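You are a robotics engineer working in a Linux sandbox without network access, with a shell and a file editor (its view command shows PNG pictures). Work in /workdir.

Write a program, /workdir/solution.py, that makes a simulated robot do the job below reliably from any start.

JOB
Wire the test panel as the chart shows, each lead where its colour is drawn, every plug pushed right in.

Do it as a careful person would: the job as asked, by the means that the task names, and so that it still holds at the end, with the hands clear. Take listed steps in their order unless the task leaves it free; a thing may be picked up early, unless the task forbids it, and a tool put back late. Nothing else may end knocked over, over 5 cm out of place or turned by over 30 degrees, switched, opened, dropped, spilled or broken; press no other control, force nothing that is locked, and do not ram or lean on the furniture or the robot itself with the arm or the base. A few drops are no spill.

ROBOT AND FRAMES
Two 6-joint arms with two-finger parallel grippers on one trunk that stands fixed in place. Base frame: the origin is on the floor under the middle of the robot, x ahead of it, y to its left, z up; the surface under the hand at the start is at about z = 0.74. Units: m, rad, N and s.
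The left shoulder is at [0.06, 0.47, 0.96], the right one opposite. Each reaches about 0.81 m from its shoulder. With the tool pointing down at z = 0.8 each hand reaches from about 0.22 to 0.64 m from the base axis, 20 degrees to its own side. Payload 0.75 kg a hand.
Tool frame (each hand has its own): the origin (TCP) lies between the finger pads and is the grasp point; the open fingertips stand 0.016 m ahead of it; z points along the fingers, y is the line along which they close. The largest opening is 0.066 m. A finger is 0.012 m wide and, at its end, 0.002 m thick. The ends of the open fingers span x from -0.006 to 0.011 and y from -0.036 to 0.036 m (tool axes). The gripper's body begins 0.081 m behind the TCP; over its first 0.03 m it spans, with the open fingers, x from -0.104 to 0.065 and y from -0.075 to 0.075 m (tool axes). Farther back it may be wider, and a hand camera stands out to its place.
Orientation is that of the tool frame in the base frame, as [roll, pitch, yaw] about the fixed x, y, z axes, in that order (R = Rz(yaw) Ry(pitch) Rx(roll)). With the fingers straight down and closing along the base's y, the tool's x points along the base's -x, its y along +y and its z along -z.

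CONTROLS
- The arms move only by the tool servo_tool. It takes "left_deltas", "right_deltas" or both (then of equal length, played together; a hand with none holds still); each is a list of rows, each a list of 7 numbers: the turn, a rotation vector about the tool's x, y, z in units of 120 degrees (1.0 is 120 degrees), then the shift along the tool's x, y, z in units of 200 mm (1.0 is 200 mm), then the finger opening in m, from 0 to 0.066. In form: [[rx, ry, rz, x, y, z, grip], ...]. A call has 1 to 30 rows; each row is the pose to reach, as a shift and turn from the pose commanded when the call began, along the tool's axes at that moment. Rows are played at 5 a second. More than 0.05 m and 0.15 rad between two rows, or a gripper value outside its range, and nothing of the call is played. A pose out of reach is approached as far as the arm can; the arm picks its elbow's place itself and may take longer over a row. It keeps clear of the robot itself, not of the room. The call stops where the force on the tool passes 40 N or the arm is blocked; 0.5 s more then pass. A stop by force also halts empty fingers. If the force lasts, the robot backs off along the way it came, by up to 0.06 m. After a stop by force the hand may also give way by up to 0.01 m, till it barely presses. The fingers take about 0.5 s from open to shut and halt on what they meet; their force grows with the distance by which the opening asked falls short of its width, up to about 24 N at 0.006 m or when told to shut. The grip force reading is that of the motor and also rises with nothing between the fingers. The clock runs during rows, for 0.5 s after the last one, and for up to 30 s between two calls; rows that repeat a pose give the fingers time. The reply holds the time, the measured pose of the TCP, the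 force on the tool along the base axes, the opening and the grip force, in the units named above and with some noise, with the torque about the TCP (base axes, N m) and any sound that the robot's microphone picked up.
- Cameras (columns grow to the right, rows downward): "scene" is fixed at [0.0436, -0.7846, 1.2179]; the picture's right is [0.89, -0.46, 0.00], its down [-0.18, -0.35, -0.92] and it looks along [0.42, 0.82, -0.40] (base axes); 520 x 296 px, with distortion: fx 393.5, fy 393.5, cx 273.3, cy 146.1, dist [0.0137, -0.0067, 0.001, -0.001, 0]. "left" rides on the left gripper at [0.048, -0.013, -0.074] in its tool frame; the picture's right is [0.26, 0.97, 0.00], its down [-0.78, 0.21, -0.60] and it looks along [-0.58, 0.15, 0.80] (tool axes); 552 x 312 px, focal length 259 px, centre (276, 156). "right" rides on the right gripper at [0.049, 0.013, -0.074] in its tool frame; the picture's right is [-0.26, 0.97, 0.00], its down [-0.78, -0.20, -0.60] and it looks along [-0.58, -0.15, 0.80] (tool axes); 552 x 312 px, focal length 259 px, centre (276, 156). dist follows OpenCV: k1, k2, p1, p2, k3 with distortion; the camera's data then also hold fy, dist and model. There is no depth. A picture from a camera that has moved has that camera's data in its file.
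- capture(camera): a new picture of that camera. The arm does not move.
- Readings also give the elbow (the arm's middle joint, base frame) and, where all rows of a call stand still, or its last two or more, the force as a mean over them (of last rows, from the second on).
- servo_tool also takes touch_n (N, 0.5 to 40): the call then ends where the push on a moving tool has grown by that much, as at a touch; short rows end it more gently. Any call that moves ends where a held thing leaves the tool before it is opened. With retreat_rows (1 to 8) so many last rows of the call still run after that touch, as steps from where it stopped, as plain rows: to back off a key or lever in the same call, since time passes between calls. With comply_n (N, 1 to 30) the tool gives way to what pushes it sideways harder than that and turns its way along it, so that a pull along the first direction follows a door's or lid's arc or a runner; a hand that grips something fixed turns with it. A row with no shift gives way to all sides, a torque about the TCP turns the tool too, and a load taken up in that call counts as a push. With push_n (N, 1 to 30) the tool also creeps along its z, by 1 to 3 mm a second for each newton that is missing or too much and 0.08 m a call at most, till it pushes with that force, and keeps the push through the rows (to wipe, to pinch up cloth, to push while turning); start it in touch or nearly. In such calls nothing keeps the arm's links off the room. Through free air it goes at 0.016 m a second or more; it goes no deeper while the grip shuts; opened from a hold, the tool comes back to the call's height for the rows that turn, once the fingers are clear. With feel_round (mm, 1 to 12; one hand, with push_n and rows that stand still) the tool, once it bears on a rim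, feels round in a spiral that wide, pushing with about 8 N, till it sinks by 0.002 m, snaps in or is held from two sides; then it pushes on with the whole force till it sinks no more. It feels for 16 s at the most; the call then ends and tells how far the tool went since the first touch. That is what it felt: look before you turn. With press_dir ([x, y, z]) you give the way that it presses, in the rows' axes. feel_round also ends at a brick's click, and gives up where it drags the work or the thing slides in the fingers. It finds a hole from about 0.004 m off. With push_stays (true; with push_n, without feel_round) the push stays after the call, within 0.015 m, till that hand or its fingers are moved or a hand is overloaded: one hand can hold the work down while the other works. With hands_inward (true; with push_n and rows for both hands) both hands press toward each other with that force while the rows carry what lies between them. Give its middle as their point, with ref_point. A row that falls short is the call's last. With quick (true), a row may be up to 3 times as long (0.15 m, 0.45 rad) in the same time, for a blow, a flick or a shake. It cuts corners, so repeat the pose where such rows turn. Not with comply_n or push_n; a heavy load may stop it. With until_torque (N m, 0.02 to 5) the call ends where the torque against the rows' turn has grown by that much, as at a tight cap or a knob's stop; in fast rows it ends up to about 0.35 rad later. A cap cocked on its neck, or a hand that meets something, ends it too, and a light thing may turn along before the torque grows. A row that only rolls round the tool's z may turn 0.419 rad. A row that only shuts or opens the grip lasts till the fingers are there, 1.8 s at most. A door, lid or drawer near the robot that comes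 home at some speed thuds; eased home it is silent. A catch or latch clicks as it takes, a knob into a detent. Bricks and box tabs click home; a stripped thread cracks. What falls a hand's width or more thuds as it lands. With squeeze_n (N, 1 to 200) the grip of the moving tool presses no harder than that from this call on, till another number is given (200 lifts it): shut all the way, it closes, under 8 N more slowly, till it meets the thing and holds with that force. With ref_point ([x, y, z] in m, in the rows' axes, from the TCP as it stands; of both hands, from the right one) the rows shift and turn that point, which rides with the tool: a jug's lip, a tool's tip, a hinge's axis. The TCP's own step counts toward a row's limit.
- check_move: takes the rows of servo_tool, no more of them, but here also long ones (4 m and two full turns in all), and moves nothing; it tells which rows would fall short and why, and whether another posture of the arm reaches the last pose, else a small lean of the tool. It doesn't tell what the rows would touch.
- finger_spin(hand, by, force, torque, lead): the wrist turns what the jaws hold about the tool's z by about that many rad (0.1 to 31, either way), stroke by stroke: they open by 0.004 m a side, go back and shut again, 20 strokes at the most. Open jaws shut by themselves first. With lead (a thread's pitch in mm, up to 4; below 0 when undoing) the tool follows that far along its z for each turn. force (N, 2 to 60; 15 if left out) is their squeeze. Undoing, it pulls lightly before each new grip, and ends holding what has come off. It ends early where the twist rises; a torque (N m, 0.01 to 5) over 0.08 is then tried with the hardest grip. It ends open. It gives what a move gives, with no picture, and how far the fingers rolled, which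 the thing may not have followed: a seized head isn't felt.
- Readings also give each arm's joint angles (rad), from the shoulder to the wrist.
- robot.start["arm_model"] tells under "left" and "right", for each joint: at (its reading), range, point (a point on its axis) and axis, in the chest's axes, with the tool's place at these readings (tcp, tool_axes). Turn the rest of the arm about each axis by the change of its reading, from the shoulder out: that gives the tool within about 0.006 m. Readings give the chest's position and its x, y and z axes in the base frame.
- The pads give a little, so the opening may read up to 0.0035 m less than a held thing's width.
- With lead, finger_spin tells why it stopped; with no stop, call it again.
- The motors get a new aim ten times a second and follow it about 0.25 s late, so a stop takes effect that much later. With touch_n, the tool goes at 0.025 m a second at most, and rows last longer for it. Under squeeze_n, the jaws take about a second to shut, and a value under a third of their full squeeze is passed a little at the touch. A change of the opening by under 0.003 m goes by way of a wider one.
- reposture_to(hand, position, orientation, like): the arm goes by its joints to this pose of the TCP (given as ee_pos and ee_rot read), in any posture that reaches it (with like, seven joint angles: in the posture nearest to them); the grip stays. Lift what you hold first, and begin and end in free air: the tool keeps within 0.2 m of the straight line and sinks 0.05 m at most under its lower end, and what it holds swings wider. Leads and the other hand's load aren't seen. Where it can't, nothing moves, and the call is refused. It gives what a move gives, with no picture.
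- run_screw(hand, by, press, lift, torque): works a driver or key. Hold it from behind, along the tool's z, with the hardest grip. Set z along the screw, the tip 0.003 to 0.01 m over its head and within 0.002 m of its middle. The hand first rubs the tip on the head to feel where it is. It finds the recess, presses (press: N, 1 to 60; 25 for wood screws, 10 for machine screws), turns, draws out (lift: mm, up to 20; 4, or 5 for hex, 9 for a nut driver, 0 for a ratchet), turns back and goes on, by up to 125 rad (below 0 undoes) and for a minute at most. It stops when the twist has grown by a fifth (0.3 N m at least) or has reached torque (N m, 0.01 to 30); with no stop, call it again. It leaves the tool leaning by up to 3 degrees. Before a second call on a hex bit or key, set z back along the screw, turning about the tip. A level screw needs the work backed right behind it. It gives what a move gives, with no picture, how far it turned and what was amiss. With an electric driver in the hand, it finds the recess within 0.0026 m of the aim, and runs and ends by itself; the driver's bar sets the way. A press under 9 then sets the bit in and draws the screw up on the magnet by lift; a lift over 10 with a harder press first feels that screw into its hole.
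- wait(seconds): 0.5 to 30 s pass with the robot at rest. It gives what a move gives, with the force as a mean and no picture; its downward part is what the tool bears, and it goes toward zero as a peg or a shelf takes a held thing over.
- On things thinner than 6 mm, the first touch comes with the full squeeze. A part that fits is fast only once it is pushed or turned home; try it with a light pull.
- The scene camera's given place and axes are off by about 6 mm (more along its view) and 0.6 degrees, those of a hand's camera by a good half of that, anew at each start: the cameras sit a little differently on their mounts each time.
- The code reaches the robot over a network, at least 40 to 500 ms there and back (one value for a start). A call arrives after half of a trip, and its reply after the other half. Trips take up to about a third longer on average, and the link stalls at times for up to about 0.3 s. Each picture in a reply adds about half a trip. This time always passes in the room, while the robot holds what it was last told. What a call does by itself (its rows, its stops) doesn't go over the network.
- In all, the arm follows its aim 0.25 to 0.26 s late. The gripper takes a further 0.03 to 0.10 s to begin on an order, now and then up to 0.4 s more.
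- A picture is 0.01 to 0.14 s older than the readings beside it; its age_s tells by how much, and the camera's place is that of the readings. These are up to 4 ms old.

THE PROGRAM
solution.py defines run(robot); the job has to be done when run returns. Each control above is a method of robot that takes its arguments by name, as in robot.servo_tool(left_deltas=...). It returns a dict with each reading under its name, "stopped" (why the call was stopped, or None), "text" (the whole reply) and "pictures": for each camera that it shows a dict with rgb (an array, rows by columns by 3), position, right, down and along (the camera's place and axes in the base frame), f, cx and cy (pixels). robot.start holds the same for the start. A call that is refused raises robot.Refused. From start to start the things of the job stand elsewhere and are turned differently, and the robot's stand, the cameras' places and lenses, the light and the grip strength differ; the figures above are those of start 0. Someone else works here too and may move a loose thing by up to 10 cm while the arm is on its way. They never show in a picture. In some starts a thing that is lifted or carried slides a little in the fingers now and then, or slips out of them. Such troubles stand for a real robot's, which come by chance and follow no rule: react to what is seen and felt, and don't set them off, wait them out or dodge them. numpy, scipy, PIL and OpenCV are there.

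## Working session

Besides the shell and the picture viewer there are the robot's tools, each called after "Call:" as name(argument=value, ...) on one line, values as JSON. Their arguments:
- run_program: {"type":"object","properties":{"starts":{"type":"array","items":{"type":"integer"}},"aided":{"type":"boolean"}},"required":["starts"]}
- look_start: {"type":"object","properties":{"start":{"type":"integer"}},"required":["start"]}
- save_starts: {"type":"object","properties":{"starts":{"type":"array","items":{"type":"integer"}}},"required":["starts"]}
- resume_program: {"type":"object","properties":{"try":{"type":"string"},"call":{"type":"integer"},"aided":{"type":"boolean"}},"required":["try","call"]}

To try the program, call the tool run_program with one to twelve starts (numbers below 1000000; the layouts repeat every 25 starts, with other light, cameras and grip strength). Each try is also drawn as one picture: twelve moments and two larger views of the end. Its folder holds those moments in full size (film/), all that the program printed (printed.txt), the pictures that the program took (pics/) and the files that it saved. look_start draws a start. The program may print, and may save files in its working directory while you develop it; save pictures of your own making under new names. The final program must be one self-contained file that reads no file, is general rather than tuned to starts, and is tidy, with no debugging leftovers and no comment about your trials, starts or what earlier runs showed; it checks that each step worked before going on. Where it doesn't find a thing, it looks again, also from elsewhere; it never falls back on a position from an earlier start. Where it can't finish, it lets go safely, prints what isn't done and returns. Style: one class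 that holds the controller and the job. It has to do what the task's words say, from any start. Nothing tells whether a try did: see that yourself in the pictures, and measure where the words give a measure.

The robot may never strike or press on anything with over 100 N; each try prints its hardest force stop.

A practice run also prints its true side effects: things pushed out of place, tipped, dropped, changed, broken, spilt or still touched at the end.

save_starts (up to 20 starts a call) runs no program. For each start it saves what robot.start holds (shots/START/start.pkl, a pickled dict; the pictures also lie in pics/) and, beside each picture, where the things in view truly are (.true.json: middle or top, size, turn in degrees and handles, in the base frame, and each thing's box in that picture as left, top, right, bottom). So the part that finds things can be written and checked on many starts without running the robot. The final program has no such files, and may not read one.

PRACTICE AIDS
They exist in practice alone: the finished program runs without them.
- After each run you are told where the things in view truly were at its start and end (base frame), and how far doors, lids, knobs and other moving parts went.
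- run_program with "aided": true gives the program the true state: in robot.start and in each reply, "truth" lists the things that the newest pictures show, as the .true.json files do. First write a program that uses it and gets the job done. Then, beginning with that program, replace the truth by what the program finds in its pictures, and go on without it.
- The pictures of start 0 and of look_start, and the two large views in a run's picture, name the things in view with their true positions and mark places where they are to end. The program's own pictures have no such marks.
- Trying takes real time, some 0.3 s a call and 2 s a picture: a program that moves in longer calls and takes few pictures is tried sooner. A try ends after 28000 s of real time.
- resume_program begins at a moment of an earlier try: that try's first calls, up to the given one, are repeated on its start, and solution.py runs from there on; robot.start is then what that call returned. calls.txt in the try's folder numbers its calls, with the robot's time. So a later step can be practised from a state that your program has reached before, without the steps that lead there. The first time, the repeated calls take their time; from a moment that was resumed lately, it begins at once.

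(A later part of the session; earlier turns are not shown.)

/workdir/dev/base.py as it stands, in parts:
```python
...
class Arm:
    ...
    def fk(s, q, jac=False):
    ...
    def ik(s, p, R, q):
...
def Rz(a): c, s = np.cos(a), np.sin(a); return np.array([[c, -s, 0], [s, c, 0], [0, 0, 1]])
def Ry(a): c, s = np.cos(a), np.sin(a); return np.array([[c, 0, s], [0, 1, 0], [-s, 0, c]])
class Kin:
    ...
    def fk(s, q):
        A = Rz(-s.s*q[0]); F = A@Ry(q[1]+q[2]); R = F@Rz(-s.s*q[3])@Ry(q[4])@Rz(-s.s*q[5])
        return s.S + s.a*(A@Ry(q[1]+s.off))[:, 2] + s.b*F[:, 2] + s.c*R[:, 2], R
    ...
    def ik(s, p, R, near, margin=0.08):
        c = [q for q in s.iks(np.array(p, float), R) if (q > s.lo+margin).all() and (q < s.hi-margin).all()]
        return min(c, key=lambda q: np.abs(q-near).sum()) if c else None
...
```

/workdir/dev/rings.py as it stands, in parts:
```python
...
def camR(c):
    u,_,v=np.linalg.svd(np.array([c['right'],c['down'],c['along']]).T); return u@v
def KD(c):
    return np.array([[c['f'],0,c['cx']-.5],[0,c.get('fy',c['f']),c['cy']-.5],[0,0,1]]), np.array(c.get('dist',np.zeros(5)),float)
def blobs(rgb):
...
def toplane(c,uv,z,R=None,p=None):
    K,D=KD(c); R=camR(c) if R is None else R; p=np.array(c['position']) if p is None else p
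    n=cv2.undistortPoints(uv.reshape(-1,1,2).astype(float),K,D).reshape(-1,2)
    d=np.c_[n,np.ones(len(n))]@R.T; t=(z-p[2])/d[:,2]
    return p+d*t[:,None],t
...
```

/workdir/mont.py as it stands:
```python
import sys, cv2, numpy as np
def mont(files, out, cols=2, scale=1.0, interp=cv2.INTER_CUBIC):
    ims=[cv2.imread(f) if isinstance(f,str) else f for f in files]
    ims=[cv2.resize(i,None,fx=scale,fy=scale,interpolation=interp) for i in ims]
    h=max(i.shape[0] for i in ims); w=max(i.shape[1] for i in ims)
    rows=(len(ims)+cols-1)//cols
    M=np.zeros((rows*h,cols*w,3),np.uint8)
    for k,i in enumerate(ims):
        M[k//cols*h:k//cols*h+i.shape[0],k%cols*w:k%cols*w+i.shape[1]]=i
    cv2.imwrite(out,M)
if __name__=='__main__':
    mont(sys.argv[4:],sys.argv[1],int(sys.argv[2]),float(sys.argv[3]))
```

```bash
cd /workdir; cat > dev/an_pose.py <<'E'
exec(open('dev/base.py').read())
import sys; sys.path.insert(0,'dev')
import rings
from rings import *
SO=np.array([[.056,k*.038,0] for k in (3,2,.5,-.5,-2,-3)]+[[0,k*.038,0] for k in (3,2,1,0,-1,-2,-3)]+[[-.056,k*.038,0] for k in (3,2,0,-2,-3)])
C=np.array([.44,-.03,.795])
out={}
for s in (0,1,5,7):
    st,log=pickle.load(open(f'runs/008_start{s}/log.pkl','rb')); last=st
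    for name,k,r,t,cmd in log:
        if name!='capture': last=r; continue
        h=k['camera']; c=r['pictures'][h]; K,D=KD(c); R0=camR(c); p0=np.array(c['position'])
        b=blobs(c['rgb']); P,t=toplane(c,b[:,:2],.795); size=b[:,3]*t/c['f']
        ok=(t>0)&(size>.010)&(size<.022)&(b[:,3]>7); b=b[ok]
        if len(b)<4: continue
        rays=np.c_[(b[:,:2]-K[:2,2])/c['f'],np.ones(len(b))]; rays/=np.linalg.norm(rays,axis=1)[:,None]
        W=(SO+C-p0)@R0; W/=np.linalg.norm(W,axis=1)[:,None]
        cand=[(i,j) for i in range(len(b)) for j in range(18) if rays[i]@W[j]>np.cos(.2)]
        best=(0,)
        for (i,j) in cand:
            for (i2,j2) in cand:
                if i2<=i or j2==j: continue
                Q=Rot.align_vectors(rays[[i,i2]],W[[j,j2]])[0]
                if Q.magnitude()>.2: continue
                d=np.linalg.norm(rays[:,None]-Q.apply(W)[None],axis=2); sc=np.exp(-(d.min(1)/.02)**2).sum()
                if sc>best[0]: best=(sc,d.min(1)<.035,d.argmin(1))
        if best[0]<3.5: continue
        uv=b[best[1],:2]; ids=best[2][best[1]]
        def f(x):
            q=(SO[ids]+C-p0-x[3:])@(Rot.from_rotvec(x[:3]).as_matrix()@R0)
            return np.r_[(q[:,:2]/q[:,2:]*c['f']+K[:2,2]-uv).ravel(),x[:3]/.1*.2,x[3:]/.01*.2]
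        sol=least_squares(f,np.zeros(6),loss='soft_l1',f_scale=.5,x_scale='jac'); x=sol.x
        if len(ids)<5: continue
        q=np.array(last[h+'_joint angles'])[Arm.J]; pt=np.array(last[h+'_ee_pos']); Rt=Rot.from_euler('xyz',last[h+'_ee_rot']).as_matrix()
        Q=Rot.from_rotvec(x[:3]).as_matrix(); dt=p0+x[3:]+Q@(pt-p0)-pt
        out.setdefault((s,h),[]).append(dict(q=q,p=pt,R=Rt,pc=p0,Rc=R0,x=x,uv=uv,ids=ids,dt=dt))
        if s in (0,1) and h=='right' or s==0: print(s,h,len(ids),'%.2f'%np.sqrt(np.mean(sol.fun[:-6]**2)),q.round(1),'rot',np.degrees(x[:3]).round(1),'tool',np.degrees(Rt.T@x[:3]).round(1),'dtcp',(1e3*dt).round(0),(1e3*Rt.T@(p0-pt)).round(1))
pickle.dump(out,open('dev/poses.pkl','wb'))
E
python3 dev/an_pose.py
```

```text
0 right 6 0.08 [ 0.8  0.7  1.2  0.2  1.  -0.5] rot [ 1.8 -1.9 -0.6] tool [ 1.6 -2.2  0.1] dtcp [-3.  6.  6.] [ 47.5  12.2 -73.9]
0 right 7 0.04 [ 1.   0.7  1.2 -0.1  1.1  0.3] rot [ 2.  -1.7 -0.3] tool [-0.4 -2.6  0.4] dtcp [-3.  8.  6.] [ 47.6  12.8 -74.5]
0 right 5 0.03 [ 0.8  0.5  1.4  0.1  0.9 -0.4] rot [ 1.5 -1.9 -0.5] tool [ 1.  -2.3  0.2] dtcp [-2.  6.  7.] [ 48.1  12.6 -73.9]
0 right 7 0.06 [ 1.   0.4  1.7 -0.3  0.9  1. ] rot [ 2.3 -1.4  0.3] tool [-2.1 -1.7  0.3] dtcp [-4.  9.  6.] [ 48.2  12.7 -74. ]
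0 right 8 0.08 [ 1.   0.4  1.7 -0.3  0.9  1. ] rot [ 2.3 -1.4  0.4] tool [-2.1 -1.7  0.3] dtcp [-4. 10.  6.] [ 48.1  13.1 -74.1]
0 right 12 0.04 [ 1.   0.4  1.6 -0.1  0.9  0.3] rot [ 2.2 -1.4 -0. ] tool [-0.7 -2.5  0.2] dtcp [-4.  9.  7.] [ 47.8  13.2 -74.1]
0 right 8 0.06 [ 1.1  0.6  1.3 -0.6  1.   1.2] rot [ 2.3 -0.8  1. ] tool [-2.3 -1.1  0.4] dtcp [-7. 10.  7.] [ 47.4  12.9 -73.7]
0 right 12 0.05 [ 0.6  0.1  2.1  0.7  0.5 -1.1] rot [ 0.3 -1.8 -1.2] tool [ 2.  -1.   0.1] dtcp [-0.  0.  6.] [ 48.2  11.5 -74.4]
0 right 14 0.05 [ 0.6  0.1  2.1  0.7  0.5 -1.2] rot [ 0.2 -1.9 -1.4] tool [ 2.1 -0.9  0.1] dtcp [-1. -0.  6.] [ 48.   12.3 -74.3]
0 right 6 0.05 [ 1.1  0.5  1.5 -0.7  1.   1.4] rot [ 2.3 -0.7  1. ] tool [-2.5 -0.6  0.4] dtcp [-6. 11.  6.] [ 47.9  13.1 -74. ]
0 right 11 0.05 [ 0.9  0.3  1.7  0.   0.8 -0. ] rot [ 2.  -1.6 -0.3] tool [ 0.2 -2.6  0.2] dtcp [-3.  8.  7.] [ 48.4  13.2 -74.2]
0 right 7 0.04 [ 0.8  0.3  1.8 -0.1  0.8  0.4] rot [ 2.  -1.7 -0.1] tool [-0.9 -2.5  0.2] dtcp [-3.  8.  6.] [ 48.1  12.7 -74.1]
0 right 7 0.06 [ 0.8  0.3  1.8 -0.1  0.8  0.4] rot [ 2.  -1.8 -0. ] tool [-0.8 -2.5  0.2] dtcp [-3.  8.  6.] [ 47.7  12.7 -74.6]
0 right 6 0.10 [0.7 0.6 1.4 0.7 1.  1.8] rot [ 0.5 -1.8 -1.8] tool [-2.5  0.2  0.3] dtcp [2. 2. 4.] [ 48.8  13.6 -74. ]
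0 right 10 0.06 [0.8 0.6 1.2 0.5 0.9 2.3] rot [ 1.1 -1.9 -1.5] tool [-2.3  1.4  0.2] dtcp [1. 2. 7.] [ 49.2  13.6 -73.7]
0 right 7 0.04 [0.7 0.6 1.2 0.8 1.1 1.6] rot [ 0.2 -1.6 -2.1] tool [-2.6 -0.3  0.4] dtcp [2. 2. 3.] [ 49.3  13.7 -74.1]
0 right 5 0.07 [0.7 0.6 1.2 0.8 1.1 1.6] rot [ 0.3 -1.6 -2. ] tool [-2.6 -0.2  0.3] dtcp [2. 2. 3.] [ 49.1  13.4 -74.2]
0 right 6 0.18 [0.7 0.5 1.5 0.5 0.7 2.3] rot [ 0.7 -2.1 -1.4] tool [-2.2  1.3  0.2] dtcp [1. 1. 7.] [ 49.   13.1 -74.1]
0 left 6 0.04 [ 0.8  0.5  1.4  0.1  0.7 -0.2] rot [-2.8  5.4  6.1] tool [ 2.5  0.7 -8.2] dtcp [11.  4.  3.] [ 48.  -13.6 -73.3]
0 left 9 0.12 [ 1.2  0.6  1.4 -0.8  1.   1.7] rot [-3.5  3.1  6.8] tool [-1.7  3.2 -7.4] dtcp [11. 16. -1.] [ 48.7 -12.8 -74.3]
0 left 7 0.04 [ 0.9  0.5  1.4 -0.   1.1  0.1] rot [-1.9  4.2  6.8] tool [ 3.2  1.7 -7.5] dtcp [8. 4. 1.] [ 48.7 -13.6 -74.4]
0 left 10 0.03 [ 1.3  0.5  1.5 -0.8  1.   1.6] rot [-3.4  3.5  6.8] tool [-1.4  3.2 -7.6] dtcp [12. 15. -1.] [ 48.6 -13.  -74. ]
0 left 11 0.08 [ 1.3  0.6  1.5 -0.8  1.   1.6] rot [-3.4  3.4  6.9] tool [-1.5  3.1 -7.7] dtcp [13. 16. -1.] [ 48.9 -13.1 -74.5]
0 left 9 0.06 [ 1.1  0.6  1.4 -0.1  0.9  0.4] rot [-1.8  4.8  6.8] tool [ 2.3  2.3 -7.9] dtcp [10.  6.  1.] [ 48.4 -13.8 -73.8]
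0 left 6 0.06 [ 1.   0.6  1.5 -0.   0.6  0. ] rot [-2.   5.5  6.7] tool [ 1.8  1.3 -8.6] dtcp [12.  5.  2.] [ 48.7 -13.8 -74.3]
0 left 14 0.07 [ 0.8  0.3  1.8  0.4  0.6 -0.7] rot [-2.3  5.7  6.3] tool [ 2.2 -0.5 -8.5] dtcp [10.  1.  4.] [ 48.4 -13.6 -73.8]
0 left 6 0.05 [ 0.8  0.5  1.5  0.1  1.  -0.3] rot [-2.1  4.4  6.8] tool [ 3.3  0.4 -7.6] dtcp [8. 2. 2.] [ 48.5 -13.  -73.6]
0 left 10 0.06 [ 1.1  0.6  1.4 -0.2  0.8  0.5] rot [-2.1  5.1  6.6] tool [ 1.7  2.5 -8.1] dtcp [12.  7.  1.] [ 48.3 -13.3 -73.9]
0 left 7 0.04 [ 1.1  0.4  1.6 -0.5  0.7  0.8] rot [-3.1  4.7  6.8] tool [ 0.4  2.5 -8.5] dtcp [14. 11. -0.] [ 49.2 -12.8 -73.6]
0 left 7 0.05 [ 1.1  0.4  1.6 -0.5  0.7  0.8] rot [-3.1  4.7  6.7] tool [ 0.4  2.5 -8.4] dtcp [13. 10. -0.] [ 49.  -13.2 -74.2]
0 left 6 0.19 [0.8 0.5 1.5 0.5 0.6 2.4] rot [-3.4  5.5  5.7] tool [-1.2  1.4 -8.4] dtcp [ 3.  9. -1.] [ 47.7 -12.  -73.7]
0 left 5 0.04 [0.8 0.7 1.1 0.7 0.6 2.2] rot [-2.7  6.1  4.7] tool [-0.9  1.2 -8.1] dtcp [5. 7. 1.] [ 48.9 -12.2 -74. ]
0 left 8 0.12 [0.8 0.8 0.9 0.3 0.9 2.5] rot [-2.4  5.8  5.2] tool [-2.2  0.9 -7.8] dtcp [3. 8. 1.] [ 49.8 -13.1 -73.3]
1 right 10 0.06 [ 1.   0.7  1.2 -0.1  1.1  0.3] rot [-1.8  3.5 -2.2] tool [-0.5  3.8  2.3] dtcp [  4. -14.  -2.] [ 47.8  13.  -74.5]
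1 right 6 0.05 [ 0.8  0.5  1.4  0.1  0.9 -0.4] rot [-0.9  4.1 -1.7] tool [-2.5  2.7  2.6] dtcp [  3. -12.  -4.] [ 47.9  13.2 -73.9]
1 right 7 0.12 [ 1.   0.4  1.7 -0.3  0.9  1. ] rot [-1.7  2.9 -3.1] tool [2.2 3.1 2.6] dtcp [  5. -15.  -4.] [ 47.9  13.4 -74.1]
1 right 6 0.06 [ 1.   0.4  1.7 -0.3  0.9  1. ] rot [-1.9  3.  -3.2] tool [2.3 3.2 2.6] dtcp [  5. -14.  -4.] [ 48.3  13.4 -74.5]
1 right 13 0.06 [ 1.   0.4  1.6 -0.1  0.9  0.3] rot [-1.9  3.4 -2.5] tool [-0.1  3.8  2.6] dtcp [  5. -15.  -4.] [ 47.7  12.7 -74.5]
1 right 6 0.06 [ 0.8  0.5  1.3  0.1  1.  -0.3] rot [-1.   4.  -1.8] tool [-2.3  3.   2.4] dtcp [  3. -13.  -3.] [ 47.3  12.9 -74.2]
1 right 6 0.04 [ 1.1  0.6  1.3 -0.6  1.   1.2] rot [-1.5  0.8 -3.9] tool [3.3 1.  2.4] dtcp [  6. -17.  -8.] [ 47.8  13.8 -74.1]
1 right 15 0.07 [ 0.6  0.1  2.1  0.7  0.5 -1.1] rot [ 1.2  4.4 -0.3] tool [-3.5  0.5  3. ] dtcp [ 3. -3. -3.] [ 48.2  13.1 -74. ]
1 right 13 0.08 [ 0.6  0.1  2.1  0.8  0.5 -1.2] rot [ 1.4  4.3 -0.3] tool [-3.5  0.3  2.9] dtcp [ 3. -3. -2.] [ 47.4  12.7 -74.4]
1 right 12 0.04 [ 0.9  0.3  1.7  0.   0.8 -0. ] rot [-1.5  3.8 -2.2] tool [-1.4  3.5  2.7] dtcp [  4. -13.  -3.] [ 48.   13.3 -74.7]
1 right 6 0.08 [ 0.8  0.3  1.8 -0.1  0.8  0.4] rot [-1.4  3.6 -2.5] tool [0.1 3.8 2.6] dtcp [  3. -14.  -3.] [ 47.8  13.1 -74.4]
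1 right 5 0.03 [ 0.8  0.3  1.8 -0.1  0.8  0.4] rot [-1.3  3.5 -2.7] tool [0.2 3.7 2.8] dtcp [  3. -13.  -3.] [ 48.   13.2 -74.4]
1 right 8 0.10 [0.7 0.5 1.4 0.7 1.  1.8] rot [-0.1  4.1  0.2] tool [3.4 0.6 2.2] dtcp [ 3. -3.  4.] [ 49.8  13.5 -74.1]
1 right 10 0.07 [0.8 0.6 1.2 0.5 0.9 2.2] rot [-0.7  4.4 -0.1] tool [ 3.4 -1.3  2.6] dtcp [ 5. -4.  0.] [ 49.5  13.4 -73.8]
1 right 13 0.11 [0.7 0.6 1.2 0.8 1.1 1.6] rot [-0.   4.   0.8] tool [3.3 1.1 2.1] dtcp [ 3. -3.  6.] [ 50.1  13.7 -74.3]
1 right 10 0.08 [0.7 0.6 1.2 0.8 1.1 1.6] rot [0.  3.9 0.8] tool [3.2 1.1 2. ] dtcp [ 2. -4.  6.] [ 49.3  13.6 -73.8]
1 right 8 0.03 [0.7 0.5 1.5 0.5 0.7 2.3] rot [ 0.   4.4 -0.4] tool [ 3.3 -1.3  2.7] dtcp [ 5. -3. -0.] [ 49.1  13.1 -73.9]
1 right 9 0.26 [0.7 0.9 0.9 0.7 1.3 1.6] rot [-0.8  4.1  0.9] tool [3.6 1.2 1.9] dtcp [ 3. -6.  6.] [ 49.3  13.7 -74.2]
1 right 5 0.10 [0.8 0.6 1.3 0.6 0.7 2.2] rot [-1.1  3.8  0.1] tool [ 2.8 -1.7  2.3] dtcp [ 4. -2.  0.] [ 49.7  13.6 -74.4]
1 right 6 0.04 [0.8 0.6 1.3 0.6 0.7 2.2] rot [-0.6  4.1  0.1] tool [ 3.1 -1.2  2.5] dtcp [ 5. -4.  0.] [ 49.5  13.  -74.2]
```

```bash
cd /workdir; cat > dev/an_pose2.py <<'E'
exec(open('dev/base.py').read())
from scipy.optimize import least_squares
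SO=np.array([[.056,k*.038,0] for k in (3,2,.5,-.5,-2,-3)]+[[0,k*.038,0] for k in (3,2,1,0,-1,-2,-3)]+[[-.056,k*.038,0] for k in (3,2,0,-2,-3)])
D=pickle.load(open('dev/poses.pkl','rb')); keys=list(D)
# nominal mount
M={}
for h in ('left','right'):
    Ps=[];Rs=[]
    for s in range(25):
        d=pickle.load(open(f'shots/{s}/start.pkl','rb')); c=d['pictures'][h]; Rt=Rot.from_euler('xyz',d[h+'_ee_rot']).as_matrix()
        Ps.append(Rt.T@(c['position']-d[h+'_ee_pos'])); Rs.append(Rt.T@np.array([c['right'],c['down'],c['along']]).T)
    M[h]=(np.mean(Ps,0),Rot.from_matrix(Rs).mean().as_matrix()); print(h,M[h],np.std(Ps,0),np.std(Rs,0).max())
def grav(K,q):
    A=Rz(-K.s*q[0]); F=A@Ry(q[1]+q[2]); G=F@Rz(-K.s*q[3]); R=G@Ry(q[4])@Rz(-K.s*q[5])
    e=K.a*(A@Ry(q[1]+K.off))[:,2]; w=e+.3*F[:,2]
    pts=[(e*.7,.8),(e+.18*F[:,2],.75),(w+.08*R[:,2]-.01*R[:,0],.85)]
    g=np.array([0,0,-9.81]); T=lambda o,ax,k: sum(np.cross(p-o,m*g)@ax for p,m in pts[k:])
    return np.array([0,T(0,A[:,1],0),T(e,A[:,1],1),T(w,-K.s*F[:,2],2),T(w,G[:,1],2),T(w,-K.s*R[:,2],2)])
for k in keys:
    K=Kin(k[1])
    for o in D[k]:
        Rt=o['Rc']@M[k[1]][1].T; o['qq']=K.ik(o['pc']-Rt@M[k[1]][0],Rt,o['q'],0); o['g']=grav(K,o['qq'])
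def res(x,split=False):
    r=[]; C=x[:3]; out=[]
    S=(SO*[x[4],x[5],1])@Rz(x[3]).T+C
    for i,k in enumerate(keys):
        y=x[12+18*i:30+18*i]; K=Kin(k[1]); mp,mR=M[k[1]]; rr=[]
        for o in D[k]:
            p,R=K.fk(o['qq']+y[:6]+(x[6:12]+y[12:])*o['g']); pc=p+R@(mp+y[6:9]); Rc=R@Rot.from_rotvec(y[9:12]).as_matrix()@mR
            q=(S[o['ids']]-pc)@Rc; rr+=list((q[:,:2]/q[:,2:]*258.6+[275.5,155.5]-o['uv']).ravel()/np.sqrt(len(q)))
        out.append(np.sqrt(np.sum(np.square(rr))/len(D[k])/2))
        r+=rr+list(y[:6]/.04)+list(y[6:9]/.003)+list(y[9:12]/.006)+list(y[12:]/np.array([1,.001,.002,.005,.005,.005]))
    return out if split else np.array(r+list(x[6:12]/.1))
x0=np.r_[.44,-.03,.795,0,1,1,np.zeros(6+18*len(keys))]
s=least_squares(res,x0,x_scale='jac',loss='soft_l1',max_nfev=12); x=s.x
print(x[:6],x[6:12],np.round(res(x,True),2))
for i,k in enumerate(keys):
    y=x[12+18*i:30+18*i]; print(k,len(D[k]),np.degrees(y[:6]).round(1),(1e3*y[6:9]).round(1),np.degrees(y[9:12]).round(2),(1e3*y[12:]).round(1))
E
time python3 dev/an_pose2.py
```

```text
left (array([ 0.0487, -0.013 , -0.0739]), array([[ 0.2561, -0.7756, -0.5769],
       [ 0.9666,  0.2057,  0.1526],
       [ 0.0003, -0.5967,  0.8024]])) [0.0007 0.0005 0.0005] 0.001100075653419532
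right (array([ 0.0483,  0.013 , -0.0742]), array([[-0.2559, -0.7757, -0.5769],
       [ 0.9667, -0.2052, -0.1529],
       [ 0.0002, -0.5968,  0.8024]])) [0.0006 0.0004 0.0006] 0.0012252472360046588
[ 0.4382 -0.0312  0.7933 -0.003   1.001   1.0019] [ 0.     -0.      0.      0.0006 -0.0094 -0.0058] [0.78 0.57 1.01 0.35 2.92 0.35 0.31 7.2 ]
(0, 'right') 18 [ 0.6  0.   0.1 -0.1 -2.   0.9] [ 1.   0.7 -6.3] [-0.35 -0.21  0.07] [-0.   0.   0.6 -2.4  1.6  0. ]
(0, 'left') 15 [-1.4 -0.2  0.   3.5  1.2  4.4] [-4.1  1.8  3.2] [ 0.16 -0.08  0.  ] [-0.  -0.2 -0.2 -2.  12.3  0. ]
(1, 'right') 20 [-1.6 -0.2 -0.2  1.8  3.7  0.4] [1.5 0.3 6. ] [ 0.24  0.06 -0.06] [ 0.   0.  -0.7 14.5  4.7  0. ]
(1, 'left') 17 [-0.2  0.  -0.   1.2 -0.8  0.1] [ 2.3  1.1 -7.9] [-0.1  -0.04 -0.03] [ 0.   0.2 -0.  -2.  -1.7 -0. ]
(5, 'right') 10 [ 2.   0.3  0.1 -4.4 -0.1 -0.2] [-2.  -1.2  3.8] [0.31 0.19 0.39] [ 0.  -0.2  0.2 -1.4  0.7 -0. ]
(5, 'left') 20 [ 0.1  0.1 -0.  -0.1  0.   2.1] [-2.3  1.3  1.2] [-0.01 -0.17 -0.21] [-0.   0.1  0.  -2.3  4.8 -0. ]
(7, 'right') 21 [-0.5 -0.1  0.1  1.5  0.3  1.9] [-2.2  0.1 -2.7] [ 0.1  -0.21  0.08] [ 0.   0.2  0.4 -1.3 -0.1  0. ]
(7, 'left') 17 [-1.5 -0.4 -0.   5.5 -0.1 -1.6] [ 5.1  3.5 -1.1] [0.15 0.19 0.13] [  0.   -0.6  -0.5 -17.3  20.4  -0. ]
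real	0m17.310s
user	0m18.251s
sys	0m0.140s
```

```bash
cd /workdir; python3 - <<'E'
import cv2,numpy as np
from mont import mont
ims=[]
for h in ('left','right'):
    A=np.array([cv2.imread(f'shots/{s}/pics/000_{h}.png',0) for s in range(25)])
    ims.append(cv2.cvtColor((255*(A>70).mean(0)).astype(np.uint8),cv2.COLOR_GRAY2BGR))
import glob
for s in (0,1):
  for h in ('left','right'):
    A=np.array([cv2.imread(f) for f in glob.glob(f'runs/008_start{s}/pics/*_{h}.png')])
    ims.append(np.clip(np.percentile(A,70,axis=0)*2,0,255).astype(np.uint8))
mont(ims,'v/a.png',2,1.4)
E
```

```text
(no output)
```

View /workdir/v/a.png

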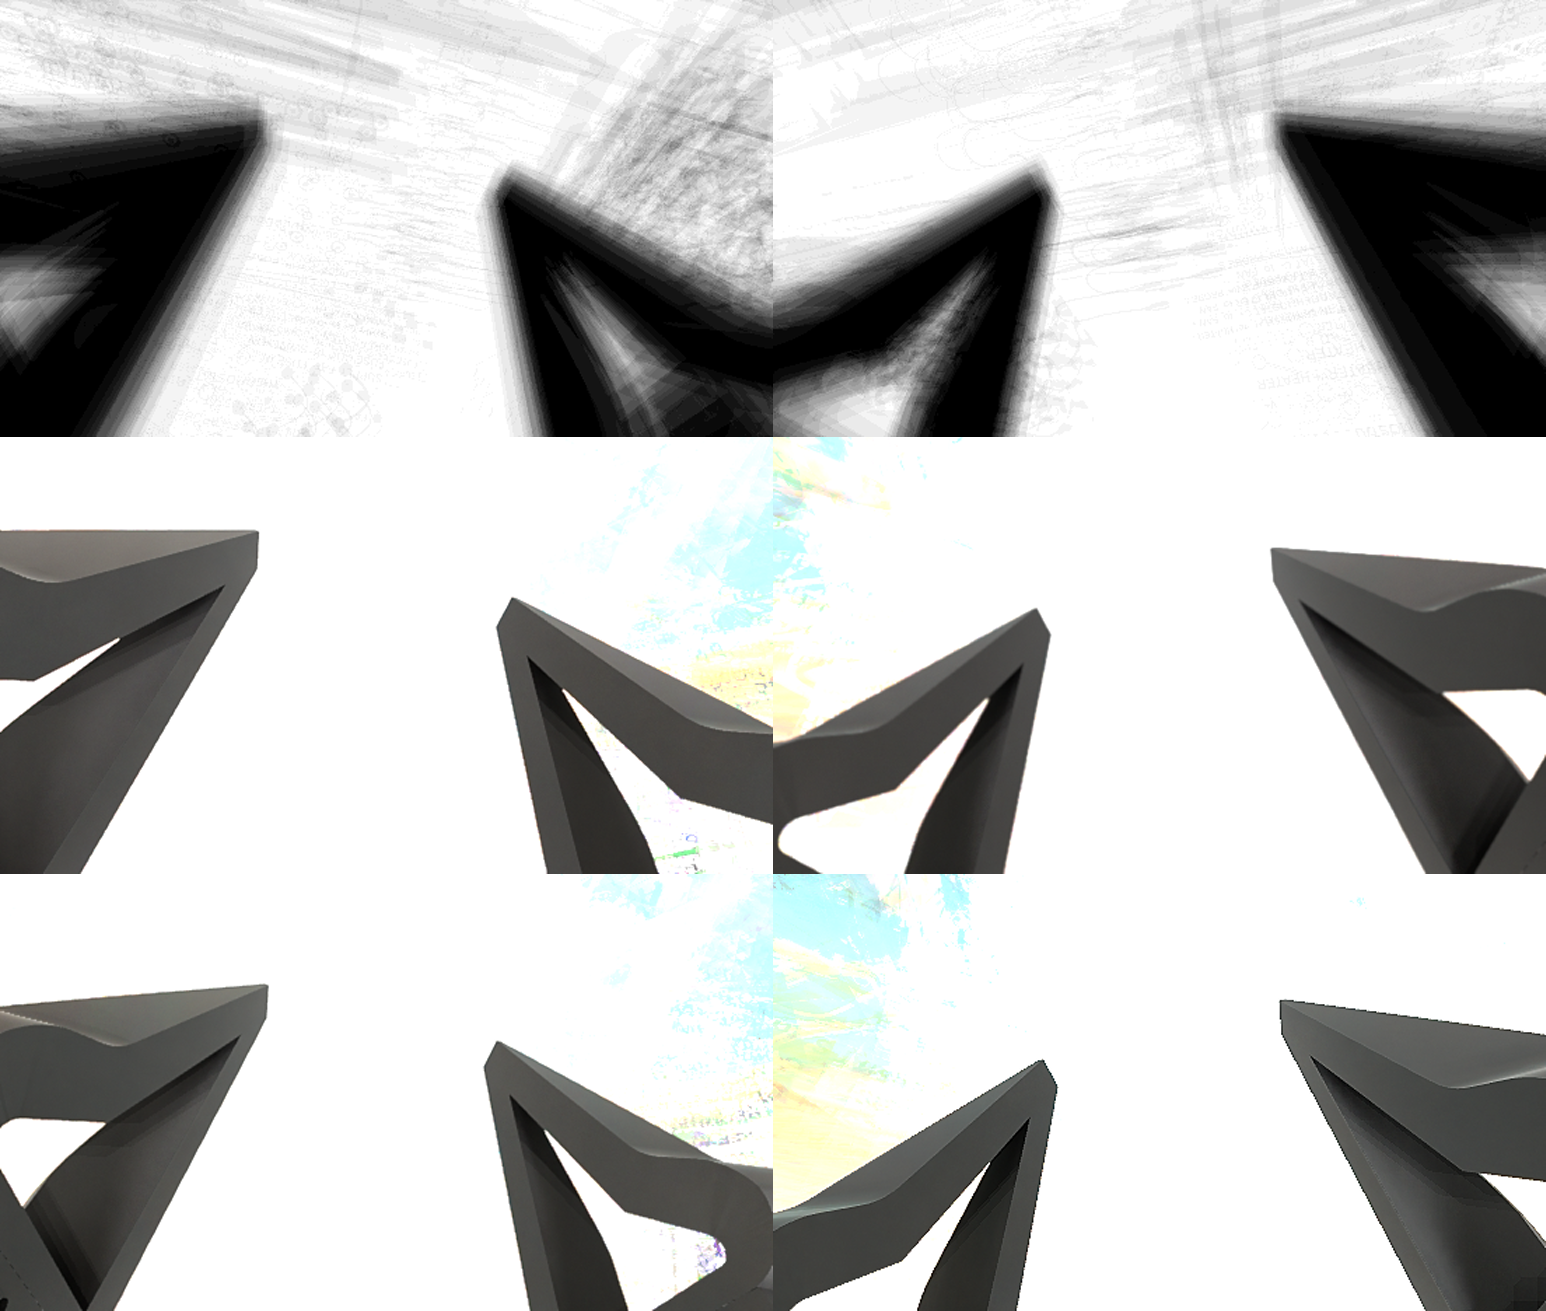

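```bash
cd /workdir; df -h . | tail -1; cat > dev/an_fing.py <<'E'
import cv2, numpy as np, glob, pickle
from scipy.optimize import least_squares
from scipy.spatial.transform import Rotation as Rot
from scipy.ndimage import map_coordinates
np.set_printoptions(precision=4, suppress=True, linewidth=200)
MR={'left':np.array([[0.2561,-0.7756,-0.5769],[0.9666,0.2057,0.1526],[0.0003,-0.5967,0.8024]]),'right':np.array([[-0.2559,-0.7757,-0.5769],[0.9667,-0.2052,-0.1529],[0.0002,-0.5968,0.8024]])}
MP={'left':np.array([.0487,-.013,-.0739]),'right':np.array([.0483,.013,-.0742])}
prior={(0,'right'):[1,.7,-6.3],(0,'left'):[-4.1,1.8,3.2],(1,'right'):[1.5,.3,6],(1,'left'):[2.3,1.1,-7.9],(5,'right'):[-2,-1.2,3.8],(5,'left'):[-2.3,1.3,1.2],(7,'right'):[-2.2,.1,-2.7],(7,'left'):[5.1,3.5,-1.1]}
data={}
for (s,h) in prior:
    A=np.array([cv2.imread(f,0) for f in sorted(glob.glob(f'runs/008_start{s}/pics/*_{h}.png'))])
    g=np.percentile(A,75,axis=0).astype(np.float32); G=cv2.resize(g,None,fx=4,fy=4,interpolation=cv2.INTER_LINEAR)
    m=(G<115).astype(np.uint8); cs,_=cv2.findContours(m,cv2.RETR_EXTERNAL,cv2.CHAIN_APPROX_NONE)
    cs=sorted(sorted(cs,key=cv2.contourArea)[-2:],key=lambda c:c[:,0,0].mean()); out=[]
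    for k,c in enumerate(cs):
        c=(c[:,0]+.5)/4-.5; sg=1 if k==0 else -1
        i=np.argmin(c[:,1]-sg*c[:,0]*.8); c=np.roll(c,len(c)//2-i,0); i=len(c)//2
        if c[i+60,1]<c[i-60,1] or abs(c[i+60,0]-c[i,0])>abs(c[i-60,0]-c[i,0]): c=c[::-1]; i=len(c)-1-i
        def line(P):
            v=cv2.fitLine(P.astype(np.float32),cv2.DIST_L2,0,.01,.01).ravel(); return np.cross([v[2],v[3],1],[v[2]+v[0],v[3]+v[1],1])
        L=[line(c[i-300:i-30]),line(c[i+20:i+65]),line(c[i+130:i+500])]
        X=lambda a,b:(lambda p:p[:2]/p[2])(np.cross(a,b))
        out.append([c[i-300],X(L[0],L[1]),X(L[1],L[2]),c[i+500]])
    data[s,h]=np.array(out); print(s,h,data[s,h].round(1).reshape(2,-1).tolist())
keys=list(data)
def proj(P,h,y):
    q=(P-MP[h]-y[:3])@(Rot.from_rotvec(y[3:]).as_matrix()@MR[h]); return q[...,:2]/q[...,2:]*258.6+[275.5,155.5]
def res(x):
    r=[]; F=x[:12].reshape(4,3)
    for i,(s,h) in enumerate(keys):
        y=x[12+6*i:18+6*i]
        for k,sg in enumerate((-1,1)):
            u=proj(F*[1,sg,1],h,y); d=data[s,h][k]
            r+=list((u[1:3]-d[1:3]).ravel())
            for a,b in ((0,1),(3,2)):
                t=u[a]-u[b]; t/=np.linalg.norm(t); e=d[a]-u[b]; r.append(t[0]*e[1]-t[1]*e[0])
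        r+=list((y[:3]-np.array(prior[s,h])/1e3)/.002)+list(y[3:]/.005)
    r+=[(F[0,2]+.02)*1e4,(F[3,2]+.02)*1e4,(F[2,1]-.033)*2e3]
    return np.array(r)
x0=np.r_[.012,.045,-.02,.006,.034,.016,-.006,.033,.016,-.012,.033,-.02,np.zeros(48)]
s=least_squares(res,x0,x_scale='jac'); print(np.sqrt(np.mean(s.fun**2)),np.abs(s.fun).max()); print(s.x[:12].reshape(4,3)*1e3)
for i,k in enumerate(keys): print(k,(1e3*s.x[12+6*i:15+6*i]).round(1),prior[k],np.degrees(s.x[15+6*i:18+6*i]).round(2))
E
python3 dev/an_fing.py
```

```text
/dev/vda        252G  1.7G   80G   3% /
0 right [[113.4, 161.1, 187.7, 120.8, 198.5, 140.8, 177.6, 246.9], [430.4, 83.4, 354.8, 78.0, 356.3, 102.0, 409.1, 203.9]]
0 left [[109.6, 66.1, 184.7, 65.8, 183.4, 93.7, 126.4, 192.1], [439.9, 150.6, 365.7, 113.0, 353.6, 135.3, 375.1, 239.1]]
1 right [[120.9, 173.6, 191.9, 131.0, 203.1, 151.1, 183.6, 255.6], [436.6, 98.6, 361.2, 88.5, 362.3, 113.2, 413.9, 212.4]]
1 left [[115.9, 83.9, 191.5, 77.8, 190.1, 102.5, 137.1, 203.9], [429.1, 158.4, 354.7, 117.8, 344.6, 137.5, 364.9, 243.9]]
5 right [[107.9, 168.1, 182.3, 127.1, 193.7, 147.9, 171.1, 253.4], [432.9, 92.4, 356.8, 83.9, 359.0, 110.2, 409.1, 209.9]]
5 left [[111.1, 75.6, 186.3, 71.8, 186.0, 97.8, 130.6, 197.6], [435.6, 155.9, 361.7, 116.2, 350.5, 138.5, 370.6, 242.4]]
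7 right [[114.1, 149.6, 186.3, 113.1, 197.8, 134.0, 175.4, 237.9], [432.1, 72.9, 357.3, 70.1, 358.0, 95.2, 407.4, 189.1]]
7 left [[118.9, 89.6, 195.0, 82.2, 192.3, 108.2, 140.9, 206.9], [431.6, 164.1, 358.7, 123.1, 348.1, 143.7, 368.1, 249.1]]
0.5016666911149887 2.147777962120953
[[ 15.9591  50.3877 -20.    ]
 [  9.0823  33.2071  15.9827]
 [ -0.8293  32.9241  15.506 ]
 [-13.2766  36.2208 -20.    ]]
(0, 'right') [ 0.6  0.8 -2.2] [1, 0.7, -6.3] [-0.21  0.03  0.23]
(0, 'left') [-5.1  2.3  2.7] [-4.1, 1.8, 3.2] [ 0.14  0.02 -0.23]
(1, 'right') [ 3.8 -0.2  1.7] [1.5, 0.3, 6] [-0.1  -0.07  0.3 ]
(1, 'left') [ 1.7  1.3 -5.4] [2.3, 1.1, -7.9] [-0.11  0.05  0.15]
(5, 'right') [0.4 1.5 3.7] [-2, -1.2, 3.8] [-0.03  0.05 -0.01]
(5, 'left') [-2.2  1.9  0.6] [-2.3, 1.3, 1.2] [ 0.07 -0.08 -0.14]
(7, 'right') [-2.3  0.1 -2. ] [-2.2, 0.1, -2.7] [ 0.04 -0.02 -0.02]
(7, 'left') [ 2.4  0.1 -2.9] [5.1, 3.5, -1.1] [0.16 0.01 0.01]
```

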